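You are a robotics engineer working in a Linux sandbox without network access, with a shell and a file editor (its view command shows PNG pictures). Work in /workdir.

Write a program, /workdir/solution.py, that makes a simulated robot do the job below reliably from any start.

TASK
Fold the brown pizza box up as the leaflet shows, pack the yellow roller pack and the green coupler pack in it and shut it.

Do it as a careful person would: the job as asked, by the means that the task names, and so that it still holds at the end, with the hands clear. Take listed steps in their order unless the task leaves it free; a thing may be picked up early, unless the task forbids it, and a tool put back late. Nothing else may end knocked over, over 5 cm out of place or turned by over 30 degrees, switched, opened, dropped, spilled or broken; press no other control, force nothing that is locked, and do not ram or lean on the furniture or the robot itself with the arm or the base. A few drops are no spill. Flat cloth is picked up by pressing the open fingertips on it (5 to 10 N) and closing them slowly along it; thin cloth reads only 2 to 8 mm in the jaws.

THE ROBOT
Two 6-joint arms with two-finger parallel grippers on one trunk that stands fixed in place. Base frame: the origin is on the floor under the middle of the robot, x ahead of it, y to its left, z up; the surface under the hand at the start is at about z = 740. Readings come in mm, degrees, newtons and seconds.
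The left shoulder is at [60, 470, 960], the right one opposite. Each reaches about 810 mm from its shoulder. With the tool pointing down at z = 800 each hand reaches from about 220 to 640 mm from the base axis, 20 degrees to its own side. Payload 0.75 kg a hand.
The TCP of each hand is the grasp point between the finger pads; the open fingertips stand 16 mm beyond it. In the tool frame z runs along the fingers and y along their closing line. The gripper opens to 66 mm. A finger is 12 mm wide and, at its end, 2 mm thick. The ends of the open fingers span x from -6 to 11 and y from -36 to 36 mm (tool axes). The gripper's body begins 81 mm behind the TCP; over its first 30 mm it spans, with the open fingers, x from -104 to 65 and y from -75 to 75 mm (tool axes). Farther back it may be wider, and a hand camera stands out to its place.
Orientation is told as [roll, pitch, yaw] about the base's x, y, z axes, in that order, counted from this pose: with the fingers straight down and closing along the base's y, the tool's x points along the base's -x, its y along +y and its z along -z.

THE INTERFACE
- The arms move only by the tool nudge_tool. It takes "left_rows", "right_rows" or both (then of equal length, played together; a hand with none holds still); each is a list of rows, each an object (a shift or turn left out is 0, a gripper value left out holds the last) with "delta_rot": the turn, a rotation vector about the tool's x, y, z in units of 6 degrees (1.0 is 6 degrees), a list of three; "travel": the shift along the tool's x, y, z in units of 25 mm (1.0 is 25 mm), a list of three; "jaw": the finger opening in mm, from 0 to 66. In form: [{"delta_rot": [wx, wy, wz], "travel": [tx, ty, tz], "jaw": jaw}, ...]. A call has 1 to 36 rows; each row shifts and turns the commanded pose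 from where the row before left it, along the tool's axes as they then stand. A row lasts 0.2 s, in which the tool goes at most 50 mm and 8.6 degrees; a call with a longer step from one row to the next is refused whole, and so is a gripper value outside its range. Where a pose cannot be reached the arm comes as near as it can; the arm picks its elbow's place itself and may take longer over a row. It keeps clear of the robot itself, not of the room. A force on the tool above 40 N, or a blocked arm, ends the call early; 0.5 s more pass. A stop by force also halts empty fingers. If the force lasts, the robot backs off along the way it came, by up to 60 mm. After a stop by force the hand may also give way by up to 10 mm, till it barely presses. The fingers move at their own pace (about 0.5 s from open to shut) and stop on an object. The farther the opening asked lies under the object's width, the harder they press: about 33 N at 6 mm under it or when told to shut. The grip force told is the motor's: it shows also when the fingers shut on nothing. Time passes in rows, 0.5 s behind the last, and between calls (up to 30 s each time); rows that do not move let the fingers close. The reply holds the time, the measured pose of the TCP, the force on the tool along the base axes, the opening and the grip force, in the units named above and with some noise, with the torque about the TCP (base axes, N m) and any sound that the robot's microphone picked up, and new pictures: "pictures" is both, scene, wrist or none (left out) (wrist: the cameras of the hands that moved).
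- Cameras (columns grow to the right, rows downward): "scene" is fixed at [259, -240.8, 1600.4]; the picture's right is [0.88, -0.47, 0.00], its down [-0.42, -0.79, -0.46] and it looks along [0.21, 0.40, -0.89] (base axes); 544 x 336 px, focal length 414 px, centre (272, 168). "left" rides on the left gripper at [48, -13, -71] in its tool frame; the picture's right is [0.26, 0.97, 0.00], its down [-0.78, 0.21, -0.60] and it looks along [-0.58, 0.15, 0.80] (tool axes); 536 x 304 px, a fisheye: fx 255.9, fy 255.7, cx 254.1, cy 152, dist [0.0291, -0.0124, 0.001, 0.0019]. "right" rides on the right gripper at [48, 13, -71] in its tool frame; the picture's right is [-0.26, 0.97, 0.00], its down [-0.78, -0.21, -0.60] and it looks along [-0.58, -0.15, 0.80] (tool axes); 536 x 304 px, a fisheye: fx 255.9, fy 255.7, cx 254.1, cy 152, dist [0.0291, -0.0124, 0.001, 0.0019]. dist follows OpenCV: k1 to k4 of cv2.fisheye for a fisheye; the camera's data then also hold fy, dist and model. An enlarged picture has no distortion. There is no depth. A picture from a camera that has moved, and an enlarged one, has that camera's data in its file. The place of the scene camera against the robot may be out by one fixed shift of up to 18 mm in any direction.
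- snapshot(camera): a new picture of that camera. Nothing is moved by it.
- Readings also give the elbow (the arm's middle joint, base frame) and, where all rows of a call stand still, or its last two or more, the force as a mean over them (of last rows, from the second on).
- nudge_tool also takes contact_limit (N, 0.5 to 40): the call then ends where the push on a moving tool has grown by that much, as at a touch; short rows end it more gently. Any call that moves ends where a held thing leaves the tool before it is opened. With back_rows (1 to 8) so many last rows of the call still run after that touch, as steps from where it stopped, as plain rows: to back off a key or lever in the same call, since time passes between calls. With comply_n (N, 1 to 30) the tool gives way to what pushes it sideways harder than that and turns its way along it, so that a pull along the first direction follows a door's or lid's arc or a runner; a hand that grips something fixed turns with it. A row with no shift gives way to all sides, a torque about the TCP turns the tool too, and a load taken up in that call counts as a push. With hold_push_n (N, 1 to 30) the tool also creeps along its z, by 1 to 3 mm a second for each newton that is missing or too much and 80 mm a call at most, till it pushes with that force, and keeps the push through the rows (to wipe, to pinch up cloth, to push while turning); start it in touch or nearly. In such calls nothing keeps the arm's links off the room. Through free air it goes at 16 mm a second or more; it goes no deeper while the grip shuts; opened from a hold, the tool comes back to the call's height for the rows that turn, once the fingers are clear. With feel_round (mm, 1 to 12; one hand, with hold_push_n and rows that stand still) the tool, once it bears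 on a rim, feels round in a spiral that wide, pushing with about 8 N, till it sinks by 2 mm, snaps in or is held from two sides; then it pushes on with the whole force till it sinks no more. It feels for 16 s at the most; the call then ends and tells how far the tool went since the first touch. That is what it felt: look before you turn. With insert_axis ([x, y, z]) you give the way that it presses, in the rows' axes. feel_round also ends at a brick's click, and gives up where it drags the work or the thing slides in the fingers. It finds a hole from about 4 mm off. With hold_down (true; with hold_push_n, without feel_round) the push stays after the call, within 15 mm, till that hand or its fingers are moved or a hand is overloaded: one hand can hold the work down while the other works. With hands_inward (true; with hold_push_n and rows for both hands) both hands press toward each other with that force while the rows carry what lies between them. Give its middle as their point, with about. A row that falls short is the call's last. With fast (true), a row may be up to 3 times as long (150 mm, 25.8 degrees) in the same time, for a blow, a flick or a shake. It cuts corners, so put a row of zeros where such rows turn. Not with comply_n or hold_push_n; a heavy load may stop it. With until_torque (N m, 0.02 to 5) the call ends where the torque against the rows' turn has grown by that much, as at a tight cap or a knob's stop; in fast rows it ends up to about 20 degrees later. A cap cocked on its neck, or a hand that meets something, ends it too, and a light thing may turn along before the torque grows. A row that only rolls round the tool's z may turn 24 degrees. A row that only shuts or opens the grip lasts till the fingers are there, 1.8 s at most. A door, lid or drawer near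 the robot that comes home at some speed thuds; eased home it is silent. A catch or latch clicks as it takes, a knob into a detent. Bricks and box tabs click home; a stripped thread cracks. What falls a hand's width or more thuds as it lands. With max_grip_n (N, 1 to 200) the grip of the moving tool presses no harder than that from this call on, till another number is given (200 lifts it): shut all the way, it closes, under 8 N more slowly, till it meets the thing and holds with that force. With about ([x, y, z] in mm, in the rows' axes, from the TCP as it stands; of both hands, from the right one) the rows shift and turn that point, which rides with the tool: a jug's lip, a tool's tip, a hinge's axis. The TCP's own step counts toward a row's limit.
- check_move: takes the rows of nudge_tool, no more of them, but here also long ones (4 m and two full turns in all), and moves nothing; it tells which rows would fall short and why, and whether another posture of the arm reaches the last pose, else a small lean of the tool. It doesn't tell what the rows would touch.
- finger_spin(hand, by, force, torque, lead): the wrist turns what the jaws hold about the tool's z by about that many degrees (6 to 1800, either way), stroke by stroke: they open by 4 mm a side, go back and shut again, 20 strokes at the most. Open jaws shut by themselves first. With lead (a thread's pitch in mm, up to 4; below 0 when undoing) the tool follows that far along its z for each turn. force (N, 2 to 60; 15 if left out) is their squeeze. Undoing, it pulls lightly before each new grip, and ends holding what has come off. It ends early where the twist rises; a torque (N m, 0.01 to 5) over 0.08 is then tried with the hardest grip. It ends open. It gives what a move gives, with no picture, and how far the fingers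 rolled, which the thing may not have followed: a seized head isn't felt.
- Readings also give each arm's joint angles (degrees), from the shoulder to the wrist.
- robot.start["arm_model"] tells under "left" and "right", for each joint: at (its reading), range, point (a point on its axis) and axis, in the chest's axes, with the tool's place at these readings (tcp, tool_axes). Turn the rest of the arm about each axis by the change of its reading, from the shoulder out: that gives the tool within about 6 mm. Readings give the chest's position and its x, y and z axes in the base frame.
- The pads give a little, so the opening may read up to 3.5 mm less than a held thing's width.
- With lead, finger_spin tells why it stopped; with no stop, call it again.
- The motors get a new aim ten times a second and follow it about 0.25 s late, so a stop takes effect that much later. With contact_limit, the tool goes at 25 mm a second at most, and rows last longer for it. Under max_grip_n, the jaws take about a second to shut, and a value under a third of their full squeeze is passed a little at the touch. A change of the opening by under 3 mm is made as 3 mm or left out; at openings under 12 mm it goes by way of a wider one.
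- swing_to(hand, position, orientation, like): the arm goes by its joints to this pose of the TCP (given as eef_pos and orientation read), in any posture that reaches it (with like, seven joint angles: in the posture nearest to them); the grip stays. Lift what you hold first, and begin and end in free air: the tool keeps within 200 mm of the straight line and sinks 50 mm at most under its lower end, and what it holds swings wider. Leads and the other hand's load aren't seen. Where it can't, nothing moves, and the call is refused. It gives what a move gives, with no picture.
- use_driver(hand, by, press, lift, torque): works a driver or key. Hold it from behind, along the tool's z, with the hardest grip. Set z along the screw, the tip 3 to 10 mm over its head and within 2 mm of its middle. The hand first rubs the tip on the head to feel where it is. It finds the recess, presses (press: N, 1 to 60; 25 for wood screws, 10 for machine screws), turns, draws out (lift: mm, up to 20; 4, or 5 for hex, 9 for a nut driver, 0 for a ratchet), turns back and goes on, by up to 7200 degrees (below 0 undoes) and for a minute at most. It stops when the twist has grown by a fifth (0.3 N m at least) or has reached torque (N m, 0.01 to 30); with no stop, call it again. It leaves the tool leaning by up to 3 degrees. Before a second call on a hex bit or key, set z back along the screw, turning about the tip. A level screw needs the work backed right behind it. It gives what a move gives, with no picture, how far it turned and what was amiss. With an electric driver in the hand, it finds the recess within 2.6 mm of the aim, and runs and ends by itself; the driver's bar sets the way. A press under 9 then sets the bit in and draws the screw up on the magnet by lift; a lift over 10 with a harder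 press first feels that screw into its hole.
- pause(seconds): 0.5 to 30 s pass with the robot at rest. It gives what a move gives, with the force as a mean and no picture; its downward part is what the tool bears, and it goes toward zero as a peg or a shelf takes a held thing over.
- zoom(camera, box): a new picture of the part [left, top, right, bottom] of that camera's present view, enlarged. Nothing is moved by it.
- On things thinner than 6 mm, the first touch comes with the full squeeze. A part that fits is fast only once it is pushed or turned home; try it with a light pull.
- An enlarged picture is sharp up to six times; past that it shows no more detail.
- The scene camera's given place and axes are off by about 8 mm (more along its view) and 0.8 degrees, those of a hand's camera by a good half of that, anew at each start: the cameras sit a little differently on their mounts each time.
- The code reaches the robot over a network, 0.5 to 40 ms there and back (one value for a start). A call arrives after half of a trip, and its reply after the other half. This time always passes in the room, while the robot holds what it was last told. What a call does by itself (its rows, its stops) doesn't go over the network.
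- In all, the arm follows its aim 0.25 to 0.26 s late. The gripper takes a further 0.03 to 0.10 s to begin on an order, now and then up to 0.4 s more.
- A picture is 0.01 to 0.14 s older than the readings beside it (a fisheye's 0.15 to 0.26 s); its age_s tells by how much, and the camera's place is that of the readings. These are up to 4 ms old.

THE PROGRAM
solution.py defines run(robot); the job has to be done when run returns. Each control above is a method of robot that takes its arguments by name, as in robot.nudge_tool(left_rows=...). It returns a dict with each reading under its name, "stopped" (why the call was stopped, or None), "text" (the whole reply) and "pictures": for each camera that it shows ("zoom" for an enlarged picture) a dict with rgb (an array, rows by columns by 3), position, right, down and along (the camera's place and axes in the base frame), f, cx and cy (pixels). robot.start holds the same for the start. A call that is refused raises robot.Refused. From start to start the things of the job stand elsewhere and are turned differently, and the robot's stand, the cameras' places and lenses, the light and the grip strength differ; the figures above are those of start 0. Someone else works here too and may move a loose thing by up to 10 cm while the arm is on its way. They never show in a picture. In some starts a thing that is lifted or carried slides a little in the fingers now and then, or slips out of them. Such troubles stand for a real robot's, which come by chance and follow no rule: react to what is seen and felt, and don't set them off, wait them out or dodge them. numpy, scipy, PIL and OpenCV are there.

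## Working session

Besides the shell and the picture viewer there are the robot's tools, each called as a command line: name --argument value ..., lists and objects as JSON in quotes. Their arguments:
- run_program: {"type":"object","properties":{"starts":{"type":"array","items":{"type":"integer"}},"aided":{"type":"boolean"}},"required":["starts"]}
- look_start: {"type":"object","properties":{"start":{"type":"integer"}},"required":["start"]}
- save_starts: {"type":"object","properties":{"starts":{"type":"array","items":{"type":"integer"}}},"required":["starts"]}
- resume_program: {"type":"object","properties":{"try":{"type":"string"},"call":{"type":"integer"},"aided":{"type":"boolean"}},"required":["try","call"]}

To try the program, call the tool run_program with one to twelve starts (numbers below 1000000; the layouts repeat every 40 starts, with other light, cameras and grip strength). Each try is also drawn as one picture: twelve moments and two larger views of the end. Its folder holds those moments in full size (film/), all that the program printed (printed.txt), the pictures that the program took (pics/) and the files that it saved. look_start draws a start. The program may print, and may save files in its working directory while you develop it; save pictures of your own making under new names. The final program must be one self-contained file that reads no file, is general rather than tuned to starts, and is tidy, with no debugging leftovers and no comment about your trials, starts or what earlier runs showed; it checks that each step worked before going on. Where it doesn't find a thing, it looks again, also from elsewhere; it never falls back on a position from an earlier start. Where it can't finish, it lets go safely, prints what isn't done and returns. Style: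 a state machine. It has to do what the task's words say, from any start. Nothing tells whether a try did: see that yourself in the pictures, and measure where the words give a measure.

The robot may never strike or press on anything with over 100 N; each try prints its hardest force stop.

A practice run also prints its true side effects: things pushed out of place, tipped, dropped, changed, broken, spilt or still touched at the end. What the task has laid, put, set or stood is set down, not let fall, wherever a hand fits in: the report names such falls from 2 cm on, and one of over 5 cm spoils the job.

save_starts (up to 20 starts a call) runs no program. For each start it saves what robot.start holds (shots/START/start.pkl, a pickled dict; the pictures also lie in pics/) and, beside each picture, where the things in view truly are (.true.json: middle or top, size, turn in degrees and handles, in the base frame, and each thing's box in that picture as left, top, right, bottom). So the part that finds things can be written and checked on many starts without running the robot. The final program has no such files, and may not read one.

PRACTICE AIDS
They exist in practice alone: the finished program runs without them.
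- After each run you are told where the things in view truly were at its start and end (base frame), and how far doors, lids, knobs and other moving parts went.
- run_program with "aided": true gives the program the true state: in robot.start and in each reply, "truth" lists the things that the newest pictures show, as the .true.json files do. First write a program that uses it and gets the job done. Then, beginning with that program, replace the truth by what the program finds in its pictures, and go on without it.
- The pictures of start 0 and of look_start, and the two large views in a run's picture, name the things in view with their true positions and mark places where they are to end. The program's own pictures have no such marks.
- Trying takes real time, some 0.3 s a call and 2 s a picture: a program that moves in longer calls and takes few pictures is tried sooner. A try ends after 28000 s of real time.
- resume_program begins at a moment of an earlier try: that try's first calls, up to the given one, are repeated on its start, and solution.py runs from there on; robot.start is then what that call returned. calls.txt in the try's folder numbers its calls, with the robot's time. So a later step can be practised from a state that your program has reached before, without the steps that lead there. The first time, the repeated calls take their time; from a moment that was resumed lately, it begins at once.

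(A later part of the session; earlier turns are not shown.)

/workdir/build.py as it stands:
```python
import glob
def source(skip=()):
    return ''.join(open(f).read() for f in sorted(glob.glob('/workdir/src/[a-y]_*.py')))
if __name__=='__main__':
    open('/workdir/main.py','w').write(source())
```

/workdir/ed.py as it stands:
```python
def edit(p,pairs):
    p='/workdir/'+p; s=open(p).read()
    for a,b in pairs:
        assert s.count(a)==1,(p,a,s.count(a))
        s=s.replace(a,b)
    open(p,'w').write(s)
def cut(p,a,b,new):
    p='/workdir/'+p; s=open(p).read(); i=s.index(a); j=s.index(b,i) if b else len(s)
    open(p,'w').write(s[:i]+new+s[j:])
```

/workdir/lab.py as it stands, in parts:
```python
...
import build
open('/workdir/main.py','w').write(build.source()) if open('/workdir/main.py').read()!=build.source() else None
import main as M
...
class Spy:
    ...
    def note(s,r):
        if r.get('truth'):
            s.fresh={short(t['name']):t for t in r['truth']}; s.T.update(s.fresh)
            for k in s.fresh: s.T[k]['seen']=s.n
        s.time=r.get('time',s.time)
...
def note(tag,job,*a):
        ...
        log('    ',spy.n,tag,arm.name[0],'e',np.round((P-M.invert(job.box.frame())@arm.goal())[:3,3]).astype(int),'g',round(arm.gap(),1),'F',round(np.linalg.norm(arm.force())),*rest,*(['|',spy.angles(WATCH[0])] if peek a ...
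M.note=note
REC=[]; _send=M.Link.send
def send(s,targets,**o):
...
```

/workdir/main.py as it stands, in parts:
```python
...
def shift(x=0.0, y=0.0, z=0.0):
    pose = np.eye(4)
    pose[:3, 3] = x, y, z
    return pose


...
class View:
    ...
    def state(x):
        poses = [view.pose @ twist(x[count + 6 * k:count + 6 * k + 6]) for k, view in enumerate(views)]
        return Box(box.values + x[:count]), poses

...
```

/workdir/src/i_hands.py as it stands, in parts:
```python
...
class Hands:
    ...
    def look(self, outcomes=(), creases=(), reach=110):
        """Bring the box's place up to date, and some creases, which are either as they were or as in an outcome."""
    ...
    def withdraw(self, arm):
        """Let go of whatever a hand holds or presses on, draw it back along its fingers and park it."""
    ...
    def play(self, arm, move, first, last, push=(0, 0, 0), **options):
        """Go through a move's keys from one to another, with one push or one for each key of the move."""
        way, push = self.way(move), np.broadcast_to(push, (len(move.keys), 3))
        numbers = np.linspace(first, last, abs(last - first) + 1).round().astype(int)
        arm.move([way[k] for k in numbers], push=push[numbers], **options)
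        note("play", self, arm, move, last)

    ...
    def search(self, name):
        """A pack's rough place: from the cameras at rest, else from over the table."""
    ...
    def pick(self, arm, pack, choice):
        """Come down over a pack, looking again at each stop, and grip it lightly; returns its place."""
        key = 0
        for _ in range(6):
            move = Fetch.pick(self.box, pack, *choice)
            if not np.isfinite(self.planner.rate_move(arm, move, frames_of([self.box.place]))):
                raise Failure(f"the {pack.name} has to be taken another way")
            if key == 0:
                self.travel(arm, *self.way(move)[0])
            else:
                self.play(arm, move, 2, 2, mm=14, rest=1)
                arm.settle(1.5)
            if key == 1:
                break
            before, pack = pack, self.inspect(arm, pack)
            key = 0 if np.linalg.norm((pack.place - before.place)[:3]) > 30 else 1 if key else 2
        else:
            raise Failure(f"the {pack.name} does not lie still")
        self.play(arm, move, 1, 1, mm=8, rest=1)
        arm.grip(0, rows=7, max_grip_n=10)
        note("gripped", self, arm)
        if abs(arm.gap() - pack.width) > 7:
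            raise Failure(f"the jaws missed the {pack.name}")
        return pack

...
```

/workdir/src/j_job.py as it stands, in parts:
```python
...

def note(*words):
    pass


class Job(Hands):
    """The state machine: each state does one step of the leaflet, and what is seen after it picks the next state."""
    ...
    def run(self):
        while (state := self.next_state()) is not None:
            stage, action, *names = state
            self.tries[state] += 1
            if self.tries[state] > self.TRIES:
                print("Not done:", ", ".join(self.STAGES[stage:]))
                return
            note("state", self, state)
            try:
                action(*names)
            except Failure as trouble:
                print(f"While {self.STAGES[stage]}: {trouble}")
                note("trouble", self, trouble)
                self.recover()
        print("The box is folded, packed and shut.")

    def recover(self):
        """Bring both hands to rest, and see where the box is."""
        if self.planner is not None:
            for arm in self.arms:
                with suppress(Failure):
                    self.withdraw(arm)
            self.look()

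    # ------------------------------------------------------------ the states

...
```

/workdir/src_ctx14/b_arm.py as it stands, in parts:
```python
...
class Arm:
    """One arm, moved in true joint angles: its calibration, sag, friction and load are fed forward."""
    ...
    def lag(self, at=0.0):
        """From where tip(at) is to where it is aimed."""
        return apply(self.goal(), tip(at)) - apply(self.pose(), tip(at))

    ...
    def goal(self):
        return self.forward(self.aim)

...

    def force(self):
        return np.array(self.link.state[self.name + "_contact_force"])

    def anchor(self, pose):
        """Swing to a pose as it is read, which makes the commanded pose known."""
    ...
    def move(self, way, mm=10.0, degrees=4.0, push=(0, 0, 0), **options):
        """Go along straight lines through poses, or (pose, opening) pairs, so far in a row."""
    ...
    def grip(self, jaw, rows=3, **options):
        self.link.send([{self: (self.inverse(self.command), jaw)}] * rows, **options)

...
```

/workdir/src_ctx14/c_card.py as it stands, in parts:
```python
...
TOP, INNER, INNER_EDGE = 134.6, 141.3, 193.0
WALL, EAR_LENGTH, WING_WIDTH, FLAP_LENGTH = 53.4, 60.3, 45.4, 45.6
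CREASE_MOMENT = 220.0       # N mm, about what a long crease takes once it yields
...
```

```bash
cd /workdir && cat src/f_moves.py
```

```text
# ---------------------------------------------------------------- the hand's shape

def faces(corners):
    return np.unique(ConvexHull(corners).equations.round(4), axis=0)


FINGER = np.vstack([block((-1.6, 10), (0, 2), (TIP_Z,)), block((-27, 27), (6.5, 30), (-59,)),
                    block((-27, 27), (8, 42), (-81,))])
BODY = [block((-28, 28), (-52, 52), (-81, -130)), block((-104, -28), (-24, 24), (-95, -135)),
        block((28, 65), (-30, 30), (-60, -100)), block((-40, 40), (-35, 35), (-130, -240))]
FINGER_FACES, BODY_FACES = faces(FINGER), [faces(part) for part in BODY]
BODY_POINTS = np.unique([(a + b) / 2 for part in BODY for a, b in product(part, part) if (a != b).sum() < 2], axis=0)


def outside(planes, points):
    """About how far points are from a convex solid."""
    return (points @ planes[:, :3].T + planes[:, 3]).max(axis=-1)


def from_fingers(points, gap):
    return outside(FINGER_FACES, np.stack([points[..., 0], abs(points[..., 1]) - gap / 2, points[..., 2]], axis=-1))


def from_body(points):
    return np.min([outside(planes, points) for planes in BODY_FACES], axis=0)


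def hand_points(gap):
    finger = np.vstack([FINGER, (FINGER[:4] + FINGER[4:8]) / 2]) + Y * gap / 2
    return np.vstack([BODY_POINTS, finger, finger * [1, -1, 1]])


def standing(point, attitude, y=0.0):
    """The tool pose in which the lower corner of tip(y) is at the height of a point, and its middle over it."""
    return tool_at(np.asarray(point) + Z * TIP_HALF * abs(attitude[2, 0]), attitude, y)


def touching(box, panel, spot, attitude, gap, y):
    """The tool pose in which the finger at y just touches a panel's outer face, with its end over a spot."""
    pose = box.local[panel]
    normal = -pose[:3, 2]
    across = abs(normal @ attitude[:3, 0]) * TIP_HALF + CARD / 2
    start = tool_at(apply(pose, spot) + across * normal, attitude, y)
    face = apply(invert(start) @ pose, FACES[panel] - Z * CARD / 2)
    backs = np.arange(0.0, 45, 1.5)
    points = face - backs[:, None, None] * (normal @ attitude[:3, :3])
    inside = (from_fingers(points, gap) < 0) & (points[..., 1] * y >= 0)
    back = backs[inside.any(axis=1)].max(initial=-1.0) + 1.0
    return shift(*back * normal) @ start, back


# ---------------------------------------------------------------- moves, in the box frame

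FRONT_CHAIN, BACK_CHAIN = ("front", "top", "inner"), ("back", "lid", "flap")


def springs_to(angle):
    """Where a crease stays after it has been held at an angle for a while."""
    return max(0.0, 0.63 * angle - 5.5)


def shapes(box, creases, stations, size):
    """The box at small steps along stations, each a row of angles for some creases."""
    rows = [np.array(stations[0], float)]
    for station in stations[1:]:
        start = rows[-1]
        count = int(np.ceil(abs(station - start).sum() / size))
        rows += [start + (station - start) * (k + 1) / count for k in range(count)]
    return [box.folded(dict(zip(creases, row))) for row in rows]


def rising(box, creases, stations, size):
    """The box at small steps from its present shape along stations, with no crease opened on the way."""
    present = [box[name] for name in creases]
    return shapes(box, creases, [present] + [np.maximum(present, station) for station in stations], size)


class Move:
    """One way for a hand to do something: keys of (tool pose, opening, shape of the box), the first in free air."""

    touches = ()        # the panels that the fingers may touch
    creases = ()        # the creases that the move is to fold
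    footing = ()        # points that have to be over the table
    pushes = None       # a point and a direction, where the move pushes the blank along the table
    rocking = ()        # poses between the second key and the third
    later = ()          # moves that the same hand goes on with
    bias = (0, 0, 0)    # how far a pressing hand aims aside; on the front wall, this keeps the box from tipping
    lowest = -99.0      # how low the hand has to keep clear of the room
    peak = -1           # the key at which the move turns back
    cost = 0.0

    def __init__(self, keys):
        self.keys = keys
        self.peak %= len(keys)

    @cached_property
    def checks(self):
        rocked = [(pose, *self.keys[1][1:]) for pose in self.rocking[2:4]]
        return self.keys[:2] + rocked + self.keys[self.peak:1:-max(1, self.peak // 6)][::-1]

    @cached_property
    def poses(self):
        poses = [pose for pose, _, _ in self.keys]
        return np.array(poses[:2] + list(self.rocking) + poses[2:6] + poses[6:-1:2] + poses[-1:])

    @cached_property
    def points(self):
        """Where the hand and the card that it moves get to."""
        start = self.keys[0][2].skeleton
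        cards = [box.skeleton[np.linalg.norm(box.skeleton - start, axis=1) > 12] for _, _, box in self.checks]
        points = np.vstack([apply(pose, hand_points(gap)) for pose, gap, _ in self.checks] + cards)
        return points[points[:, 2] > self.lowest]

    @cached_property
    def crowding(self):
        """A cost for coming near the table, or near card that is not to be touched."""
        least = min(apply(pose, BODY_POINTS)[:, 2].min() for pose, _, _ in self.checks) - 6
        for pose, gap, box in self.checks:
            raised = box.cloud[:, 2] > 6
            points = apply(invert(pose), box.cloud[raised])
            others = points[~np.isin(FACE_OWNER[raised], self.touches)]
            least = min(least, from_body(points).min(initial=99) - 2, from_fingers(others, gap).min(initial=99))
        return 2 * max(0.0, 13 - least) if least > 3 else np.inf

    def resembles(self, other):
        return self.touches == other.touches and np.linalg.norm(untwist(invert(self.keys[1][0]) @ other.keys[1][0])) < 12

    def outcome(self, box):
        """The shape that a box is expected to keep after the move."""
        return box.folded({name: max(box[name], springs_to(self.keys[self.peak][2][name])) for name in self.creases})

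    def outcomes(self, box):
        """All shapes that a box may well keep after the move."""
        return [self.outcome(box)]


class Prop(Move):
    """Both open fingertips pressed on the floor or on the finished front wall, to hold the blank or to slide it."""

    def __init__(self, box, spot, heading, lean):
        self.spot = np.array(spot, float)
        attitude = turn(Z, heading) @ turn(Y, lean) @ DOWN
        self.footing = [self.spot + s * attitude[:3, 1] * OPEN / 2 for s in (-1, 1)]
        self.push, self.cost = 20.0, abs(lean) / 12
        super().__init__([(standing(self.spot + height * Z, attitude), OPEN, box) for height in (70, 1)])

    @classmethod
    def on_floor(cls, box):
        """Props on the floor, and at a higher cost on the flat panels next to it."""
        low = -(INNER_EDGE if max(abs(box[name]) for name in FRONT_CHAIN) < 3 else FRONT)
        high = FLAP if max(abs(box["back"]), abs(box["lid"])) < 3 else FRONT
        choices = product((-40, 0, 40), (-150, -108, -55, -25, 25, 55, 85, 120), range(0, 360, 30), (0, 18, -18, 32, -32))
        props = [cls(box, (x, y, CARD), heading, lean) for x, y, heading, lean in choices if low < y < high]
        for prop in props:
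            prop.cost += max(0.0, min(abs(y) for _, y, _ in prop.footing) - FRONT + 20) / 3
        return [prop for prop in props if all(abs(x) < SIDE - 12 and low + 8 < y < high - 8 for x, y, _ in prop.footing)]

    @classmethod
    def on_wall(cls, box, roll, flip):
        prop = cls(box, (0, -79 + TIP_HALF * cos(roll) * np.sign(roll), 56.5), 90 * flip, -flip * roll)
        prop.touches, prop.push = (*FRONT_CHAIN, "far front ear", "near front ear"), 13.0
        prop.cost, prop.bias = 2 + max(0, roll - 30) / 4, (0, 4, 0)
        return prop

    @classmethod
    def all(cls, box):
        return cls.on_floor(box) + [cls.on_wall(box, *choice) for choice in product((20, 30, 40, 50), (-1, 1))]


class Pluck(Move):
    """The jaws pinch up the cloth where it is caught on the card, and pull it up and over the rest of it."""

    lowest = 60.0
    GAP = 44.0

    def __init__(self, box, spot, heading, lean, pull):
        attitude, away = turn(Z, heading) @ turn(Y, lean) @ DOWN, apply(turn(Z, pull), X)
        self.pushes, self.cost = (spot, away), abs(lean) / 6 + 12 * abs(away @ attitude[:3, 1])
        keys = [(standing(spot + height * Z, attitude), self.GAP, box) for height in (70, 1)]
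        for length in range(0, 81, 8):
            keys.append((standing(spot + length * away + min(42, 18 + length) * Z, attitude), 0.0, box))
        self.laying = standing(spot + 28 * away + 14 * Z, attitude)
        self.forces, self.onward = [0 * Z] * len(keys), [away] * len(keys)
        super().__init__(keys)

    @classmethod
    def all(cls, box, snag):
        """Pinches across the strip of cloth that leads from the first point of a snag toward the second."""
        end, further = apply(invert(box.frame()), np.c_[snag, (TABLE + 2,) * 2])
        along = unit(further - end)
        heading = np.arctan2(along[1], along[0]) / RAD
        return [cls(box, end + 12 * along, heading + flip, lean, heading + aside)
                for flip, lean, aside in product((0, 180), (0, -15, 15), range(-45, 46, 15))]


class Lift(Move):
    """The outer pad takes a lying panel by its edge and raises it, with the chain of panels that it ends.

    With one corner of the fingertip pressed against the edge, the finger rocks over onto its other corner.
    That lifts the edge by a few millimetres, enough for the second corner to turn in under it.
    """

    ROLL, YAW = -8.0, 10.0

    def __init__(self, chain, edge, depth, roll, way, along, rock, flip, keep=1.0):
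        outward = PANELS[chain[-1]][1]
        axis = np.cross(outward, Z)
        self.flip, self.touches, self.creases = flip, chain, chain

        def attitude(lean, yaw, roll=self.ROLL):
            heading = np.arctan2(-outward[0], outward[1]) / RAD + 90 * (1 - flip)
            return turn(Z, yaw) @ turn(axis, roll) @ turn(outward, lean) @ turn(Z, heading) @ DOWN

        def under_edge(box):
            """The fingertip's place, the last panel's slope, the tool's roll and the way that the edge goes."""
            slope = sum(box[name] for name in chain)
            corner = apply(box.local[chain[-1]], edge * outward + along * abs(axis) - Z * CARD / 2)
            rolled = np.interp(max(slope, 0.6 * corner[2]), (10, 35), (self.ROLL, roll))
            pad = max(slope, 85 + rolled)
            under = np.interp(slope, (0, 77), (4, depth)) if self.lying else max(depth, 14)
            point = corner - under * (cos(pad) * outward + sin(pad) * Z)
            point[2] = max(point[2], 0 if self.lying else 2)
            return point, slope, rolled, unit(np.cross(axis, corner - PANELS[chain[0]][2] * outward))

        self.lying = apply(way[0].local[chain[-1]], edge * outward)[2] < 13
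        start, _, rolled, _ = under_edge(way[0])
        self.outward, self.pushes = outward, (start, outward)
        yaw = self.YAW * np.sign(rock)
        if self.lying:
            start[2] = 0
            self.footing = [start - 2 * outward, start + 14 * outward]
            down = standing(start + 7 * outward, attitude(0, yaw), flip * OPEN / 2)
            self.rocking = [standing(start + height * Z, attitude(*turns), flip * OPEN / 2) for height, *turns in
                            ((0, 0, yaw), (0, rock / 2, yaw), (0, rock, yaw), (0, rock, -yaw / 2), (6, rock, -yaw / 2))]
        else:
            down = standing(start + 12 * outward, attitude(keep * rock, 0, rolled), flip * OPEN / 2)
        keys = [(shift(*10 * outward + 60 * Z) @ down, OPEN, way[0]), (down, OPEN, way[0])]
        self.forces, self.onward = [0 * Z, 0 * Z], [Z, Z]
        for box in way:
            point, slope, rolled, onward = under_edge(box)
            if self.lying and point[2] < 7:
                continue
            gap = np.interp(slope, (25, 75), (OPEN, 30))
            early = np.interp(point[2], (10, 35), (1, 0)) if self.lying and slope < 90 else 0.0
            turned = attitude(rock * (keep + early * (1 - keep)), -early * yaw / 2, rolled)
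            keys.append((standing(point, turned, flip * gap / 2), gap, box))
            needed = CREASE_MOMENT / (edge - PANELS[chain[0]][2]) * min(1.0, box[chain[0]] / 14)
            hugging = max(np.interp(point[2], (8, 20, 45), (9, 4, 0)) * (slope < 90), np.interp(slope, (20, 55), (5, 0)))
            self.forces.append(needed * onward + hugging * np.cross(axis, onward))
            self.onward.append(onward)
        super().__init__(keys)

    def outcome(self, box):
        """The ears of a side wall meet the flat card on the way, and are bent outward."""
        ears = [name for name in CREASES if PANELS[name][0] == self.creases[-1] and name.endswith("ear")]
        return super().outcome(box).folded(dict.fromkeys(ears, -35))

    @classmethod
    def wall(cls, box, name, angle):
        way = rising(box, [name], [[angle]], 6)
        return [cls([name], SIDE + WALL, 12, -8, way, *choice) for choice in product((-55, -20, 20, 55), (-28, 28), (-1, 1))]

    @classmethod
    def front(cls, box):
        way = rising(box, FRONT_CHAIN, [(14, 12, 11), (30, 17, 13), (95, 17, 13)], 6)
        return [cls(FRONT_CHAIN, INNER_EDGE, 4, -25, way, *choice)
                for choice in product((-15, 15), (-28, 28), (-1, 1), (0, 0.4))]

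    @classmethod
    def lid(cls, box):
        way = rising(box, BACK_CHAIN, [(8, 7, 1), (17, 14, 3), (90, 15, 3), (90, 35, 3)], 3)
        return [cls(BACK_CHAIN, FLAP + FLAP_LENGTH, 14, -20, way, *choice)
                for choice in product((-35, 0, 35), (-28, 28), (-1, 1), (0, 0.6))]


class Curl(Move):
    """The inner finger wipes the inner wall over and down, while the outer one keeps the front wall upright.

    Where the two walls make a hook already, the outer finger raises the front wall first.
    """

    touches = creases = FRONT_CHAIN

    def __init__(self, way, lean, flip):
        self.lean, self.flip = lean, flip
        keys, self.forces, self.onward = [], [0 * Z] * 2, [Z] * 2
        for box in way:
            folded = box["top"] + box["inner"]
            if folded > 70 and box["front"] < 89:
                self.onward.append(box.local["front"][:3, 2])
                self.forces.append(3 * self.onward[-1])
                pose, _ = touching(box, "front", (0, -FRONT - 42, 0), self.attitude(-35), OPEN, flip * OPEN / 2)
                keys.append((pose, OPEN, box))
                continue
            depth, roll = np.interp(folded, (30, 75, 100, 150), (40, 24, 24, 44)), np.interp(folded, (100, 150), (-20, 6))
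            attitude, normal = self.attitude(roll), box.local["inner"][:3, 2]
            pose, _ = touching(box, "inner", (0, -INNER - depth, 0), attitude, OPEN, -flip * OPEN / 2)
            end = apply(pose, tip(-flip * OPEN / 2))
            span = (end[1] + FRONT + CARD / 2) / cos(roll)
            gap = min(OPEN, span + np.interp(folded, (30, 60, 90, 110), (200, 30, 6, 0))) if box["front"] > 89 else OPEN
            keys.append((tool_at(end, attitude, -flip * gap / 2), gap, box))
            self.onward.append(unit(normal + np.interp(folded, (90, 120), (0, 5)) * attitude[:3, 2]))
            self.forces.append(np.interp(folded, (15, 75, 100, 150), (2.5, 6, 6, 4)) * normal)
        for depth in (2.5, 5, 7):
            keys.append((shift(z=-depth) @ keys[len(way) - 1][0], gap, box))
            self.onward.append(attitude[:3, 2])
            self.forces.append(4 * attitude[:3, 2])
        beside = shift(*-11 * self.onward[2]) @ keys[0][0]
        super().__init__([(beside @ shift(z=-45), OPEN, way[0]), (beside, OPEN, way[0])] + keys)

    def attitude(self, roll):
        """The tool astride the front wall, its top rolled inward."""
        return turn(X, -roll) @ turn(Y, -self.lean) @ turn(Z, 90 + 90 * self.flip) @ DOWN

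    @classmethod
    def all(cls, box):
        way = rising(box, FRONT_CHAIN, [(88, 20, 5), (90, 20, 5), (90, 95, 12), (90, 97, 55)], 10)
        return [cls(way, lean, flip) for lean, flip in product((0, -15, 15), (-1, 1))]

    @staticmethod
    def locked(box):
        return box.folded({name: 90 for name in CREASES if name in FRONT_CHAIN or name.endswith(("front ear", "wall"))})

    def outcomes(self, box):
        """Without a click the wall springs back, or its tabs stay caught in the mouths of their slots."""
        return [self.outcome(box), self.locked(box).folded({"top": 75, "inner": 104})]


class Carry(Move):
    """The jaws grip a panel by its faces and take it along a way and back; they come turned as for the way's start."""

    def __init__(self, box, panel, spot, heading, flip, way, back, touches=(), gap=50.0):
        self.touches, self.creases, self.peak = (panel, *touches), (panel,), len(way) + 1
        inward = -apply(turn(Z, heading), X)
        grasp = np.eye(4)
        grasp[:3, :3] = np.c_[np.cross(flip * Z, inward), flip * Z, inward]
        grasp = tool_at(spot, grasp)
        poses = [shape.local[panel] @ grasp for shape in way + back[1:]]
        first = shift(*apply(box.local[panel], spot) - apply(poses[0], tip())) @ poses[0]
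        super().__init__([(first @ shift(z=-42), gap, box), (first, gap, box)]
                         + [(pose, 0.0, shape) for pose, shape in zip(poses, way + back[1:])])

    @classmethod
    def wall(cls, box, side):
        """Grips on a standing side wall, to take the whole box along."""
        s = dict(SIDES)[side]
        return [cls(box, side + " wall", np.array([s * (SIDE + 29), along, 0]), 90 - 90 * s + lean, flip, [box], [box], gap=40.0)
                for along, lean, flip in product((-30, 0, 30), (0, -18, 18, -34, 34), (-1, 1))]

    @classmethod
    def ear(cls, box, name, more):
        """A back ear is bent farther, by its end: short of square, it stands on the back wall and jams it."""
        side, end, _ = name.split()
        s, wall = dict(SIDES)[side], side + " wall"
        e, along, angle = (-1, 37, 148 + more) if end == "front" else (1, 44, 160 + more)
        start = box[name] + np.clip(-box[name], 0, 22)
        way = shapes(box, [wall, name], [(box[wall], start), (88, max(start, 40)), (88, angle)], 12)
        back = shapes(box, [wall, name], [(88, angle), (95, 105), (95, 95)], 12)
        spot = np.array([s * (SIDE + 33), e * (EAR + along), 0])
        return [cls(box, name, spot, 90 - 90 * s + lean, flip, way, back, (wall,), 54.0)
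                for lean, flip in product((0, -15, 15, -30, 30), (-1, 1))]

    @classmethod
    def wing(cls, box, name, angle):
        s, moves = dict(SIDES)[name.split()[0]], []
        for more in (0, -15, 15):
            bent = (box["back"] + more, angle)
            way = shapes(box, ["back", name], [(box["back"], max(35, box[name])), bent], 12)
            back = shapes(box, ["back", name], [bent, (box["back"], springs_to(angle) + 3)], 12)
            moves += [cls(box, name, np.array([s * (WING + 30), 250, 0]), 90 - s * slant, flip, way, back, ("lid",), 60.0)
                      for slant, flip in product((20, 30, 40, 50, 60), (-1, 1))]
        return moves

    @classmethod
    def flap(cls, box, angle):
        moves = []
        for raised in (20, 35, 50):
            way = shapes(box, ["back", "flap"], [(box["back"], box["flap"]), (raised, angle)], 12)
            back = shapes(box, ["back", "flap"], [(raised, angle), (box["back"], springs_to(angle) + 7)], 12)
            moves += [cls(box, "flap", np.array([x, FLAP + 27, 0]), heading, flip, way, back, gap=OPEN)
                      for x, heading, flip in product((-30, 0, 30), (50, 70, 90, 110, 130), (-1, 1))]
        return moves


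class Shut(Move):
    """One fingertip pushes the lid up from behind, and over; the other ends up behind the back wall, as a stop."""

    touches = creases = BACK_CHAIN
    ROLL = 32.0

    def __init__(self, way, flip):
        attitude = turn(X, -self.ROLL) @ turn(Z, 90 - 90 * flip) @ DOWN
        self.flip, self.at = flip, -flip * OPEN / 2
        keys, self.forces, self.onward = [], [0 * Z] * 2, [Z] * 2
        for box in way:
            slope = box.slope()
            depth, side = np.interp(slope, (45, 125, 155, 180), (22, 85, 94, 99)), turn(X, max(slope, 111 - self.ROLL))
            corner = apply(box.local["lid"], (0, FLAP, -CARD / 2))
            across = TIP_HALF * abs(side[:3, 2] @ attitude[:3, 0]) + 2 * max(0.0, -flip * side[:3, 2] @ attitude[:3, 1])
            keys.append((tool_at(corner - apply(side, (0, depth, across)), attitude, self.at), OPEN, box))
            self.onward.append(box.local["lid"][:3, 2])
            self.forces.append(CREASE_MOMENT / (FLAP - LID - depth) * self.onward[-1])
        beside = shift(y=14) @ keys[0][0]
        super().__init__([(beside @ shift(z=-60), OPEN, way[0]), (beside, OPEN, way[0])] + keys)

    def leg(self, start, end):
        """A later part of the push, from one angle of the lid to another."""
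        return Shut(shapes(self.keys[-1][2], ["lid"], [[start], [end]], 4), self.flip)

    @classmethod
    def all(cls, box):
        moves = [cls(rising(box, ["back", "lid"], [(55, 18), (90, 22), (90, 48)], 5), flip) for flip in (-1, 1)]
        for move in moves:
            move.later = [move.leg(48, 89)]
        return moves

    def outcome(self, box):
        return box.folded({"back": 89, "lid": 92, "flap": 87})


class Tuck(Move):
    """Both open fingertips push the hanging flap in under the lid, and go down with it."""

    touches = ("flap",)

    def __init__(self, way, roll, flip, depth=30):
        attitude = turn(X, roll) @ turn(Z, 90 * flip) @ DOWN
        spot = np.array([0, FLAP + depth, 0]) + attitude[0, 1] * X * OPEN / 2
        keys = [(touching(box, "flap", spot, attitude, OPEN, OPEN / 2)[0], OPEN, box) for box in way]
        beside = shift(y=-15) @ keys[0][0]
        super().__init__([(shift(y=-25) @ beside, OPEN, way[0]), (beside, OPEN, way[0])] + keys)

    @classmethod
    def holds(cls, box):
        """Props on the front wall, each with the tuck that goes on from it."""
        over = box.folded({"back": 90, "near wing": 90, "far wing": 90})
        way, props = shapes(over, ["lid", "flap"], [(67, box["flap"] - 3), (67, 110), (71, 108), (75, 105)], 7), []
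        for choice in product((35, 45), (-1, 1)):
            props.append(Prop.on_wall(box, *choice))
            props[-1].later = [cls(way, *choice)]
        return props


class Squeeze(Move):
    """One fingertip takes the lid down and pins it on the table; the other, closing, presses a standing wing flat."""

    INSET, DEPTH = 41.0, 20.0

    def __init__(self, wing, down, over, along, lean, flip):
        outward = PANELS[wing][1]
        self.touches, self.creases, self.flip, self.pinned = (wing, "lid"), (wing,), flip, len(down) + 1
        heading = np.arctan2(-outward[0], outward[1]) / RAD + 90 * (1 - flip)
        pin = (WING - self.INSET) * outward + (0, along, CARD / 2)

        def key(box, roll, gap, away=0.0):
            attitude = turn(np.cross(outward, Z), roll) @ turn(outward, lean) @ turn(Z, heading) @ DOWN
            normal = box.local["lid"][:3, 2]
            point = apply(box.local["lid"], pin + away * outward / 3) + normal * away
            return tool_at(point + normal * TIP_HALF * abs(normal @ attitude[:3, 0]), attitude, -flip * gap / 2), gap, box

        keys = [key(box, np.interp(box.slope(), (0, 25), (8, 0)), OPEN) for box in down]
        for box in over:
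            edge, face = (apply(box.local[wing], (WING + WING_WIDTH - depth) * outward + (0, along, -CARD / 2))
                          - apply(box.local["lid"], pin) for depth in (0, self.DEPTH))
            gap = np.sqrt(max(1.0, edge @ edge - self.DEPTH ** 2))
            roll = (np.arctan2(edge[2], edge @ outward) - np.arctan2(self.DEPTH, gap)) / RAD
            if box[wing] > 90 + roll:
                gap, roll = np.linalg.norm(face), np.arctan2(face[2], face @ outward) / RAD
            if gap < OPEN:
                keys.append(key(box, roll, gap))
        near = key(down[0], 0, OPEN, 14)
        super().__init__([(shift(z=65) @ shift(y=-20) @ near[0], OPEN, down[0]), near] + keys)

    @classmethod
    def all(cls, box, name, angle):
        down = shapes(box, ["back", "lid"], [(box["back"], box["lid"]), (0, max(0, box["lid"] - 10)), (0, 0)], 5)
        over = shapes(down[-1], [name], [[70], [angle]], 7)
        return [cls(name, down, over, *choice) for choice in product((215, 240), (0, -15, 15), (-1, 1))]

    def outcome(self, box):
        return super().outcome(box).folded({"back": 0, "lid": 6})


class Fetch(Move):
    """The jaws come down on the long sides of a pack, given in the box frame, or set it down there."""

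    lowest = 32.0

    def __init__(self, box, frame, gap, lean, flip):
        self.frame, self.choice = frame, (lean, flip)
        self.grasp = standing(3 * Z, turn(Y, lean) @ turn(Z, 90 - 90 * flip) @ DOWN)
        self.cost = abs(lean) / 6
        super().__init__([(shift(z=height) @ frame @ self.grasp @ shift(aside), gap, box)
                          for height, aside in ((80, 30), (0, 0), (35, 0))])

    @classmethod
    def pick(cls, box, pack, lean, flip):
        frame = invert(box.frame()) @ pack.frame()
        return cls(box, frame, pack.width + 10 if abs(frame[:2, 3]).max() < SIDE else OPEN, lean, flip)

    @classmethod
    def puts(cls, box, pack, lean, flip):
        moves = []
        for yaw in (-90, 90):
            moves.append(cls(box, frame_at(*Pack.BERTHS[pack.name], yaw, CARD), pack.width + 8, lean, flip))
            moves[-1].cost += abs((box["yaw"] + yaw - pack.place[2] + 180) % 360 - 180) / 6
        return moves
```

```bash
cd /workdir && sed -n '/stow YRP/,/shut_lid/p' runs/093_start22/log.txt | cut -c1-210; grep -h "  !" runs/093_start*/log.txt runs/091_start*/log.txt | sed 's/^ *! [0-9]* //; s/[0-9.]\+/#/g' | cut -c1-150 | sort | uniq -c | sort -rn | head -20
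```

```text
== 937 stow YRP t 1614 1771
  940 search [ 298. -226.  -90.  746.] 0.5 [302.0, -224.0, 757.0] -89.0 749.0 0
plan 13.6 [367.8  23.1  -0.2] right Fetch  tip[-33   8   6] z[  0   0 -10] y[-10   0   0] crowd 8.7 hold None
  942 inspect [ 300.7 -220.6  -87.6  744. ] 0.7 [302.0, -224.0, 757.0] -89.0 749.0 0
  944 inspect [ 301.1 -222.6  -88.2  744. ] 0.7 [302.0, -224.0, 757.0] -89.0 749.0 0
     948 gripped r e [-1  1  2] g 55.2 F 16
TROUBLE the jaws missed the yellow roller pack
  957 look [367.7  23.1  -0.2] err [-1.3 -1.5 -0.2] fit 309 back=32±0.2 lid=15±0.3
== 957 stow YRP t 1640 1796
  960 search [ 298. -226.  -90.  746.] 0.5 [301.0, -223.0, 757.0] -88.0 749.0 0
plan 13.6 [367.7  23.1  -0.2] right Fetch  tip[-33   8   6] z[  0   0 -10] y[-10   0   0] crowd 8.7 hold None
  962 inspect [ 301.7 -217.3  -87.6  740. ] 0.6 [301.0, -223.0, 757.0] -88.0 749.0 0
  964 inspect [ 298.9 -223.2  -87.   749. ] 0.7 [301.0, -223.0, 757.0] -88.0 749.0 0
     968 gripped r e [-1 -1 -2] g 45.0 F 5
  970 look [367.9  23.8  -0.2] err [-0.8 -1.1 -0.3] fit 172 back=32±0.3 lid=15±0.3
     974 set r e [0 3 9] g 45.1 F 17
  978 inspect [334.2  36.  -89.6 740. ] 0.8 [336.0, 35.0, 751.0] -90.0 743.0 0
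  985 look [368.4  24.4  -0.2] err [-0.6 -1.2 -0.2] fit 307 back=32±0.2 lid=15±0.3
== 985 stow GCP t 1675 1832
  988 search [ 410. -206.  -90.  746.] 0.4 [412.0, -221.0, 757.0] -89.0 749.0 0
plan 18.6 [368.4  24.4  -0.2] right Fetch  tip[31  8  7] z[  0   2 -10] y[-10   0   0] crowd 11.4 hold None
  990 inspect [ 410.7 -220.   -88.8  744. ] 0.9 [412.0, -221.0, 757.0] -89.0 749.0 0
  992 inspect [ 410.1 -222.8  -88.8  749. ] 0.9 [412.0, -221.0, 757.0] -89.0 749.0 0
     996 gripped r e [ 1  0 -1] g 49.0 F 5
  998 look [368.5  24.9  -0.2] err [-0.8 -1.  -0.1] fit 171 back=32±0.3 lid=15±0.3
     1000 set r e [-1  0  1] g 48.9 F 18
  1004 inspect [397.6  34.2 -90.2 740. ] 0.9 [399.0, 34.0, 751.0] -90.0 743.0 0
  1011 look [368.3  24.8  -0.2] err [-1.4 -1.2 -0.5] fit 330 back=32±0.3 lid=16±0.3
== 1011 shut_lid t 1710 1861
     24 nudge_tool stopped in row # (right hand): the held thing left the tool; the commanded pose is now the measured one
     20 nudge_tool heard: click, click
      1 nudge_tool left hand out of reach, approached as far as the arm can: row # (row #: the arm can't take that pose from this posture; short by # mm and #
```

```bash
cd /workdir && python3 - <<'E'
from ed import edit,cut
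edit('src/b_arm.py',[('''    def force(self):
        return np.array(self.link.state[self.name + "_contact_force"])

''','')])
edit('lab.py',[("M.note=note\n","M.note=note; M.Arm.force=lambda s: np.array(s.link.state[s.name+'_contact_force'])\n")])
edit('src/i_hands.py',[('''        self.play(arm, move, 1, 1, mm=8, rest=1)
        arm.grip(0, rows=7, max_grip_n=10)
''','''        self.play(arm, move, 1, 1, mm=8, rest=1)
        if (higher := 2 - arm.lag()[2]) > 3.2:      # the fingertips stand on what the pack lies on
            pack.place[3] += higher
            arm.move(shift(z=higher) @ arm.goal(), rest=1)
        arm.grip(0, rows=7, max_grip_n=10)
''')])
edit('src/j_job.py',[('''            except Failure as trouble:
''','''            except (Failure, ValueError) as trouble:
'''),
('''            for arm in self.arms:
                with suppress(Failure):
                    self.withdraw(arm)
            self.look()
''','''            for arm in self.arms:
                with suppress(Failure):
                    self.withdraw(arm)
            with suppress(Failure, ValueError):
                self.look()
''')])
E
cat > final.py <<'E'
"""write the self-contained solution"""
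import build,re,ast,sys
s=build.source()
s=s.replace('def note(*words):\n    pass\n\n\n','')
s=''.join(l for l in s.splitlines(True) if not re.match(r'\s*note\(',l))
assert not re.search(r'\bnote\(',s)
tree=ast.parse(s)
names=[n.id for n in ast.walk(tree) if isinstance(n,ast.Name)]+[n.attr for n in ast.walk(tree) if isinstance(n,ast.Attribute)]
loads=[n.id for n in ast.walk(tree) if isinstance(n,ast.Name) and isinstance(n.ctx,ast.Load)]+[n.attr for n in ast.walk(tree) if isinstance(n,ast.Attribute) and isinstance(n.ctx,ast.Load)]
print('unused defs',[n.name for n in ast.walk(tree) if isinstance(n,(ast.FunctionDef,ast.ClassDef)) and n.name not in loads and not n.name.startswith('__')])
print('never read',sorted(set(names)-set(loads)-{'_'}))
for f in ast.walk(tree):
    if isinstance(f,ast.FunctionDef):
        st={n.id for n in ast.walk(f) if isinstance(n,ast.Name) and isinstance(n.ctx,ast.Store)}|{a.arg for a in f.args.args}; ld={n.id for n in ast.walk(f) if isinstance(n,ast.Name) and isinstance(n.ctx,ast.Load)}
        if st-ld-{'_','self','cls'}: print('unused in',f.name,st-ld-{'_','self','cls'})
print('lines',s.count('\n'),'longest',max(map(len,s.splitlines())),'over 125:',sum(len(l)>125 for l in s.splitlines()))
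open('/workdir/'+(sys.argv[1] if sys.argv[1:] else 'solution.py'),'w').write(s)
E
cp solution.py stub.py; python3 build.py; python3 final.py; python3 -c "import solution"; cat o_all.txt | grep -oE "^[0-9]+ |\*\*-?[0-9]+\*\*|XXX.*" | tr '\n' ' '
```

```text
unused defs []
never read ['EAR_LENGTH']
lines 2416 longest 129 over 125: 4
25  XXX While raising the side walls and their ears: the hands cannot reach it 6 16  15  39  2  18  1  3  4  
```

```bash
cd /workdir && python3 - <<'E'
from ed import edit
edit('src/c_card.py',[("WALL, EAR_LENGTH, WING_WIDTH, FLAP_LENGTH = 53.4, 60.3, 45.4, 45.6","WALL, WING_WIDTH, FLAP_LENGTH = 53.4, 45.4, 45.6")])
E
python3 build.py; python3 final.py; cp solution.py sol_094.py
```

```text
unused defs []
never read []
lines 2416 longest 129 over 125: 4
```

run_program --starts '[40,42,44,46,48,51,52,53,55,57,59,60]'

```text
start 40: the program ran to its end; ended at 1629 s after 912 calls; force stops 0; side effects: none; picture: runs/094_start40/film.png
truly, at the start (base frame, mm): brown pizza box middle [465.0, 232.0, 741.0], turned 10.0 degrees; yellow roller pack middle [537.0, -91.0, 757.0], turned 76.0 degrees; brown pizza box inside top [465.0, 234.0, 743.0], turned 10.0 degrees; green coupler pack middle [431.0, -65.0, 757.0], turned 76.0 degrees; brown pizza box back wall middle [446.0, 339.0, 741.0], turned to -0.0 degrees (shut 90.0, open 0.0); brown pizza box lid middle [428.0, 440.0, 741.0], turned to 0.0 degrees (shut 90.0, open 0.0); brown pizza box right lid wing middle [533.0, 463.0, 741.0], turned to 0.0 degrees (shut 90.0, open 0.0); brown pizza box right back ear middle [562.0, 359.0, 741.0], turned to 0.0 degrees (shut 90.0, open 0.0); brown pizza box left lid wing middle [321.0, 425.0, 741.0], turned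 to 0.0 degrees (shut 90.0, open 0.0); brown pizza box left back ear middle [330.0, 318.0, 741.0], turned to 0.0 degrees (shut 90.0, open 0.0); brown pizza box lid flap middle [410.0, 537.0, 741.0], turned to 0.0 degrees (shut 90.0, open 0.0); brown pizza box right side middle [581.0, 253.0, 741.0], turned to 0.0 degrees (shut 90.0, open 0.0); brown pizza box left side middle [349.0, 212.0, 741.0], turned to 0.0 degrees (shut 90.0, open 0.0); brown pizza box left front ear middle [368.0, 106.0, 741.0], turned to -0.0 degrees (shut 90.0, open 0.0); small plywood board middle [484.0, -78.0, 744.0], turned 76.0 degrees; purple cloth middle [702.0, 512.0, 756.0], its own corners [[718.0, 634.0, 741.0], [765.0, 509.0, 741.0], [632.0, 439.0, 741.0], [614.0, 467.0, 741.0]], 26% lying open
truly, at the end (base frame, mm): brown pizza box middle [400.0, 114.0, 741.0], turned 0.0 degrees; yellow roller pack middle [372.0, 122.0, 751.0], turned 90.0 degrees; brown pizza box inside top [400.0, 116.0, 743.0], turned 0.0 degrees; green coupler pack middle [435.0, 119.0, 751.0], turned 90.0 degrees; cross coupler middle [595.0, -285.0, 753.0], turned -45.0 degrees; small plywood board middle [483.0, -83.0, 744.0], turned 78.0 degrees; teal gear motor middle [595.0, -386.0, 758.0], turned -90.0 degrees; brown pizza box wall top middle [400.0, 35.0, 795.0], turned to 80.9 degrees (shut 90.0, open 0.0); brown pizza box left back ear middle [338.0, 192.0, 768.0], turned to 89.5 degrees (shut 90.0, open 0.0); brown pizza box back wall middle [401.0, 197.0, 768.0], turned to 87.7 degrees (shut 90.0, open 0.0); brown pizza box front wall middle [400.0, 32.0, 768.0], turned to 89.5 degrees (shut 90.0, open 0.0); brown pizza box inner wall middle [400.0, 39.0, 769.0], turned to 98.2 degrees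 (shut 90.0, open 0.0); brown pizza box lid flap middle [400.0, 44.0, 767.0], turned to 85.7 degrees (shut 90.0, open 0.0); brown pizza box lid middle [400.0, 121.0, 792.0], turned to 94.1 degrees (shut 90.0, open 0.0); brown pizza box right back ear middle [463.0, 192.0, 768.0], turned to 89.5 degrees (shut 90.0, open 0.0); nylon spacer middle [690.0, -280.0, 758.0], turned -90.0 degrees
truly, parts that move: brown pizza box back wall turns from 90 (shut) to 0 (open) degrees: -0 at the start, -1 to 90.5 on the way, 87.7 at the end; brown pizza box lid turns from 90 (shut) to 0 (open) degrees: 0 at the start, -0.1 to 94.2 on the way, 94.1 at the end; brown pizza box right lid wing turns from 90 (shut) to 0 (open) degrees: 0 at the start, 0 to 151.8 on the way, 88.5 at the end; brown pizza box right back ear turns from 90 (shut) to 0 (open) degrees: 0 at the start, -31.6 to 155 on the way, 89.5 at the end; brown pizza box left lid wing turns from 90 (shut) to 0 (open) degrees: 0 at the start, 0 to 161.2 on the way, 93.4 at the end; brown pizza box left back ear turns from 90 (shut) to 0 (open) degrees: 0 at the start, -59.9 to 159.3 on the way, 89.5 at the end; brown pizza box lid flap turns from 90 (shut) to 0 (open) degrees: 0 at the start, 0 to 113.8 on the way, 85.7 at the end; brown pizza box right side turns from 90 (shut) to 0 (open) degrees: 0 at the start, 0 to 149.7 on the way, 89.6 at the end
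The box is folded, packed and shut.

start 42: the program ran to its end; ended at 1680 s after 959 calls; force stops 0; side effects: none; picture: runs/094_start42/film.png
truly, at the start (base frame, mm): brown pizza box middle [352.0, 41.0, 741.0], turned 34.0 degrees; yellow roller pack middle [337.0, -273.0, 757.0], turned -87.0 degrees; brown pizza box inside top [351.0, 43.0, 743.0], turned 34.0 degrees; green coupler pack middle [447.0, -267.0, 757.0], turned -87.0 degrees; brown pizza box back wall middle [291.0, 131.0, 741.0], turned to -0.0 degrees (shut 90.0, open 0.0); brown pizza box right side middle [450.0, 108.0, 741.0], turned to -0.0 degrees (shut 90.0, open 0.0); brown pizza box right back ear middle [389.0, 197.0, 741.0], turned to 0.0 degrees (shut 90.0, open 0.0); brown pizza box left side middle [254.0, -25.0, 741.0], turned to 0.0 degrees (shut 90.0, open 0.0); brown pizza box left back ear middle [194.0, 64.0, 741.0], turned to 0.0 degrees (shut 90.0, open 0.0); brown pizza box front wall middle [413.0, -48.0, 741.0], turned to -0.0 degrees (shut 90.0, open 0.0); small plywood board middle [392.0, -270.0, 744.0], turned -87.0 degrees; brown pizza box lid middle [233.0, 216.0, 741.0], turned to -0.0 degrees (shut 90.0, open 0.0); brown pizza box left front ear middle [315.0, -114.0, 741.0], turned to -0.0 degrees (shut 90.0, open 0.0); brown pizza box right front ear middle [510.0, 19.0, 741.0], turned to -0.0 degrees (shut 90.0, open 0.0); brown pizza box right lid wing middle [320.0, 279.0, 741.0], turned to 0.0 degrees (shut 90.0, open 0.0); brown pizza box wall top middle [430.0, -73.0, 741.0], turned to -0.0 degrees (shut 90.0, open 0.0)
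truly, at the end (base frame, mm): brown pizza box middle [317.0, 47.0, 741.0], turned 0.0 degrees; small plywood board middle [392.0, -270.0, 744.0], turned -87.0 degrees; brown pizza box wall top middle [316.0, -32.0, 795.0], turned to 88.9 degrees (shut 90.0, open 0.0); cross coupler middle [495.0, -435.0, 753.0], turned -45.0 degrees; brown pizza box front wall middle [316.0, -35.0, 768.0], turned to 89.5 degrees (shut 90.0, open 0.0); brown pizza box lid flap middle [316.0, -23.0, 767.0], turned to 85.4 degrees (shut 90.0, open 0.0); teal gear motor middle [495.0, -536.0, 758.0], turned -90.0 degrees; nylon spacer middle [590.0, -430.0, 758.0], turned -90.0 degrees; brown pizza box lid middle [317.0, 54.0, 792.0], turned to 94.4 degrees (shut 90.0, open 0.0); nylon spacer middle [590.0, -460.0, 758.0], turned -90.0 degrees; brass thumb nut middle [590.0, -490.0, 754.0], turned -90.0 degrees; pin rack middle [590.0, -475.0, 747.0], turned -90.0 degrees; brown pizza box left side middle [225.0, 47.0, 768.0], turned to 89.6 degrees (shut 90.0, open 0.0); brown pizza box left lid wing middle [231.0, 52.0, 771.0], turned to 93.1 degrees (shut 90.0, open 0.0); brown pizza box right side middle [408.0, 46.0, 768.0], turned to 89.6 degrees (shut 90.0, open 0.0); brown pizza box right lid wing middle [404.0, 51.0, 771.0], turned to 89.1 degrees (shut 90.0, open 0.0)
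truly, parts that move: brown pizza box back wall turns from 90 (shut) to 0 (open) degrees: -0 at the start, -1.5 to 90.5 on the way, 87.7 at the end; brown pizza box right side turns from 90 (shut) to 0 (open) degrees: -0 at the start, -0 to 152.4 on the way, 89.6 at the end; brown pizza box right back ear turns from 90 (shut) to 0 (open) degrees: 0 at the start, -47.8 to 153.4 on the way, 89.5 at the end; brown pizza box left side turns from 90 (shut) to 0 (open) degrees: 0 at the start, 0 to 153.4 on the way, 89.6 at the end; brown pizza box left back ear turns from 90 (shut) to 0 (open) degrees: 0 at the start, -53.2 to 160.1 on the way, 89.5 at the end; brown pizza box front wall turns from 90 (shut) to 0 (open) degrees: -0 at the start, -0 to 90.6 on the way, 89.5 at the end; brown pizza box lid turns from 90 (shut) to 0 (open) degrees: -0 at the start, -0.4 to 94.4 on the way, 94.4 at the end; brown pizza box left front ear turns from 90 (shut) to 0 (open) degrees: -0 at the start, -53.2 to 147.2 on the way, 89.6 at the end
The box is folded, packed and shut.

start 44: the program ran to its end; ended at 1785 s after 992 calls; force stops 0; side effects: none; picture: runs/094_start44/film.png
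truly, at the start (base frame, mm): brown pizza box middle [381.0, 75.0, 742.0], turned -17.0 degrees; yellow roller pack middle [384.0, -288.0, 757.0], turned -78.0 degrees; brown pizza box inside top [381.0, 77.0, 743.0], turned -17.0 degrees; green coupler pack middle [492.0, -265.0, 757.0], turned -78.0 degrees; small plywood board middle [438.0, -277.0, 744.0], turned -78.0 degrees; brown pizza box left side middle [268.0, 110.0, 742.0], turned to 0.0 degrees (shut 90.0, open 0.0); brown pizza box left front ear middle [237.0, 7.0, 741.0], turned to 0.0 degrees (shut 90.0, open 0.0); brown pizza box inner wall middle [332.0, -85.0, 742.0], turned to 0.0 degrees (shut 90.0, open 0.0); brown pizza box front wall middle [349.0, -28.0, 742.0], turned to 0.0 degrees (shut 90.0, open 0.0); brown pizza box wall top middle [340.0, -57.0, 742.0], turned to 0.0 degrees (shut 90.0, open 0.0); brown pizza box left back ear middle [299.0, 213.0, 742.0], turned to -0.0 degrees (shut 90.0, open 0.0); brown pizza box right front ear middle [462.0, -62.0, 742.0], turned to -0.0 degrees (shut 90.0, open 0.0); brown pizza box back wall middle [412.0, 179.0, 742.0], turned to 0.2 degrees (shut 90.0, open 0.0); brown pizza box right side middle [494.0, 41.0, 742.0], turned to -0.0 degrees (shut 90.0, open 0.0); brown pizza box right back ear middle [525.0, 144.0, 742.0], turned to -0.0 degrees (shut 90.0, open 0.0); brown pizza box left lid wing middle [341.0, 312.0, 742.0], turned to -0.0 degrees (shut 90.0, open 0.0)
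truly, at the end (base frame, mm): brown pizza box middle [387.0, 5.0, 741.0], turned 1.0 degrees; small plywood board middle [438.0, -277.0, 744.0], turned -78.0 degrees; brown pizza box wall top middle [388.0, -74.0, 795.0], turned to 80.5 degrees (shut 90.0, open 0.0); brown pizza box front wall middle [389.0, -77.0, 768.0], turned to 89.5 degrees (shut 90.0, open 0.0); brown pizza box inner wall middle [388.0, -70.0, 770.0], turned to 98.6 degrees (shut 90.0, open 0.0); brown pizza box lid flap middle [388.0, -65.0, 766.0], turned to 85.1 degrees (shut 90.0, open 0.0); cross coupler middle [545.0, -435.0, 753.0], turned -45.0 degrees; brown pizza box lid middle [387.0, 12.0, 791.0], turned to 94.7 degrees (shut 90.0, open 0.0); brown pizza box left side middle [295.0, 3.0, 768.0], turned to 89.7 degrees (shut 90.0, open 0.0); brown pizza box left lid wing middle [301.0, 8.0, 771.0], turned to 92.4 degrees (shut 90.0, open 0.0); brown pizza box right lid wing middle [473.0, 11.0, 771.0], turned to 92.0 degrees (shut 90.0, open 0.0); brown pizza box right side middle [478.0, 7.0, 768.0], turned to 90.0 degrees (shut 90.0, open 0.0); teal gear motor middle [545.0, -536.0, 758.0], turned -90.0 degrees; nylon spacer middle [640.0, -430.0, 758.0], turned -90.0 degrees; nylon spacer middle [640.0, -460.0, 758.0], turned -90.0 degrees; brown pizza box left back ear middle [323.0, 82.0, 768.0], turned to 89.5 degrees (shut 90.0, open 0.0)
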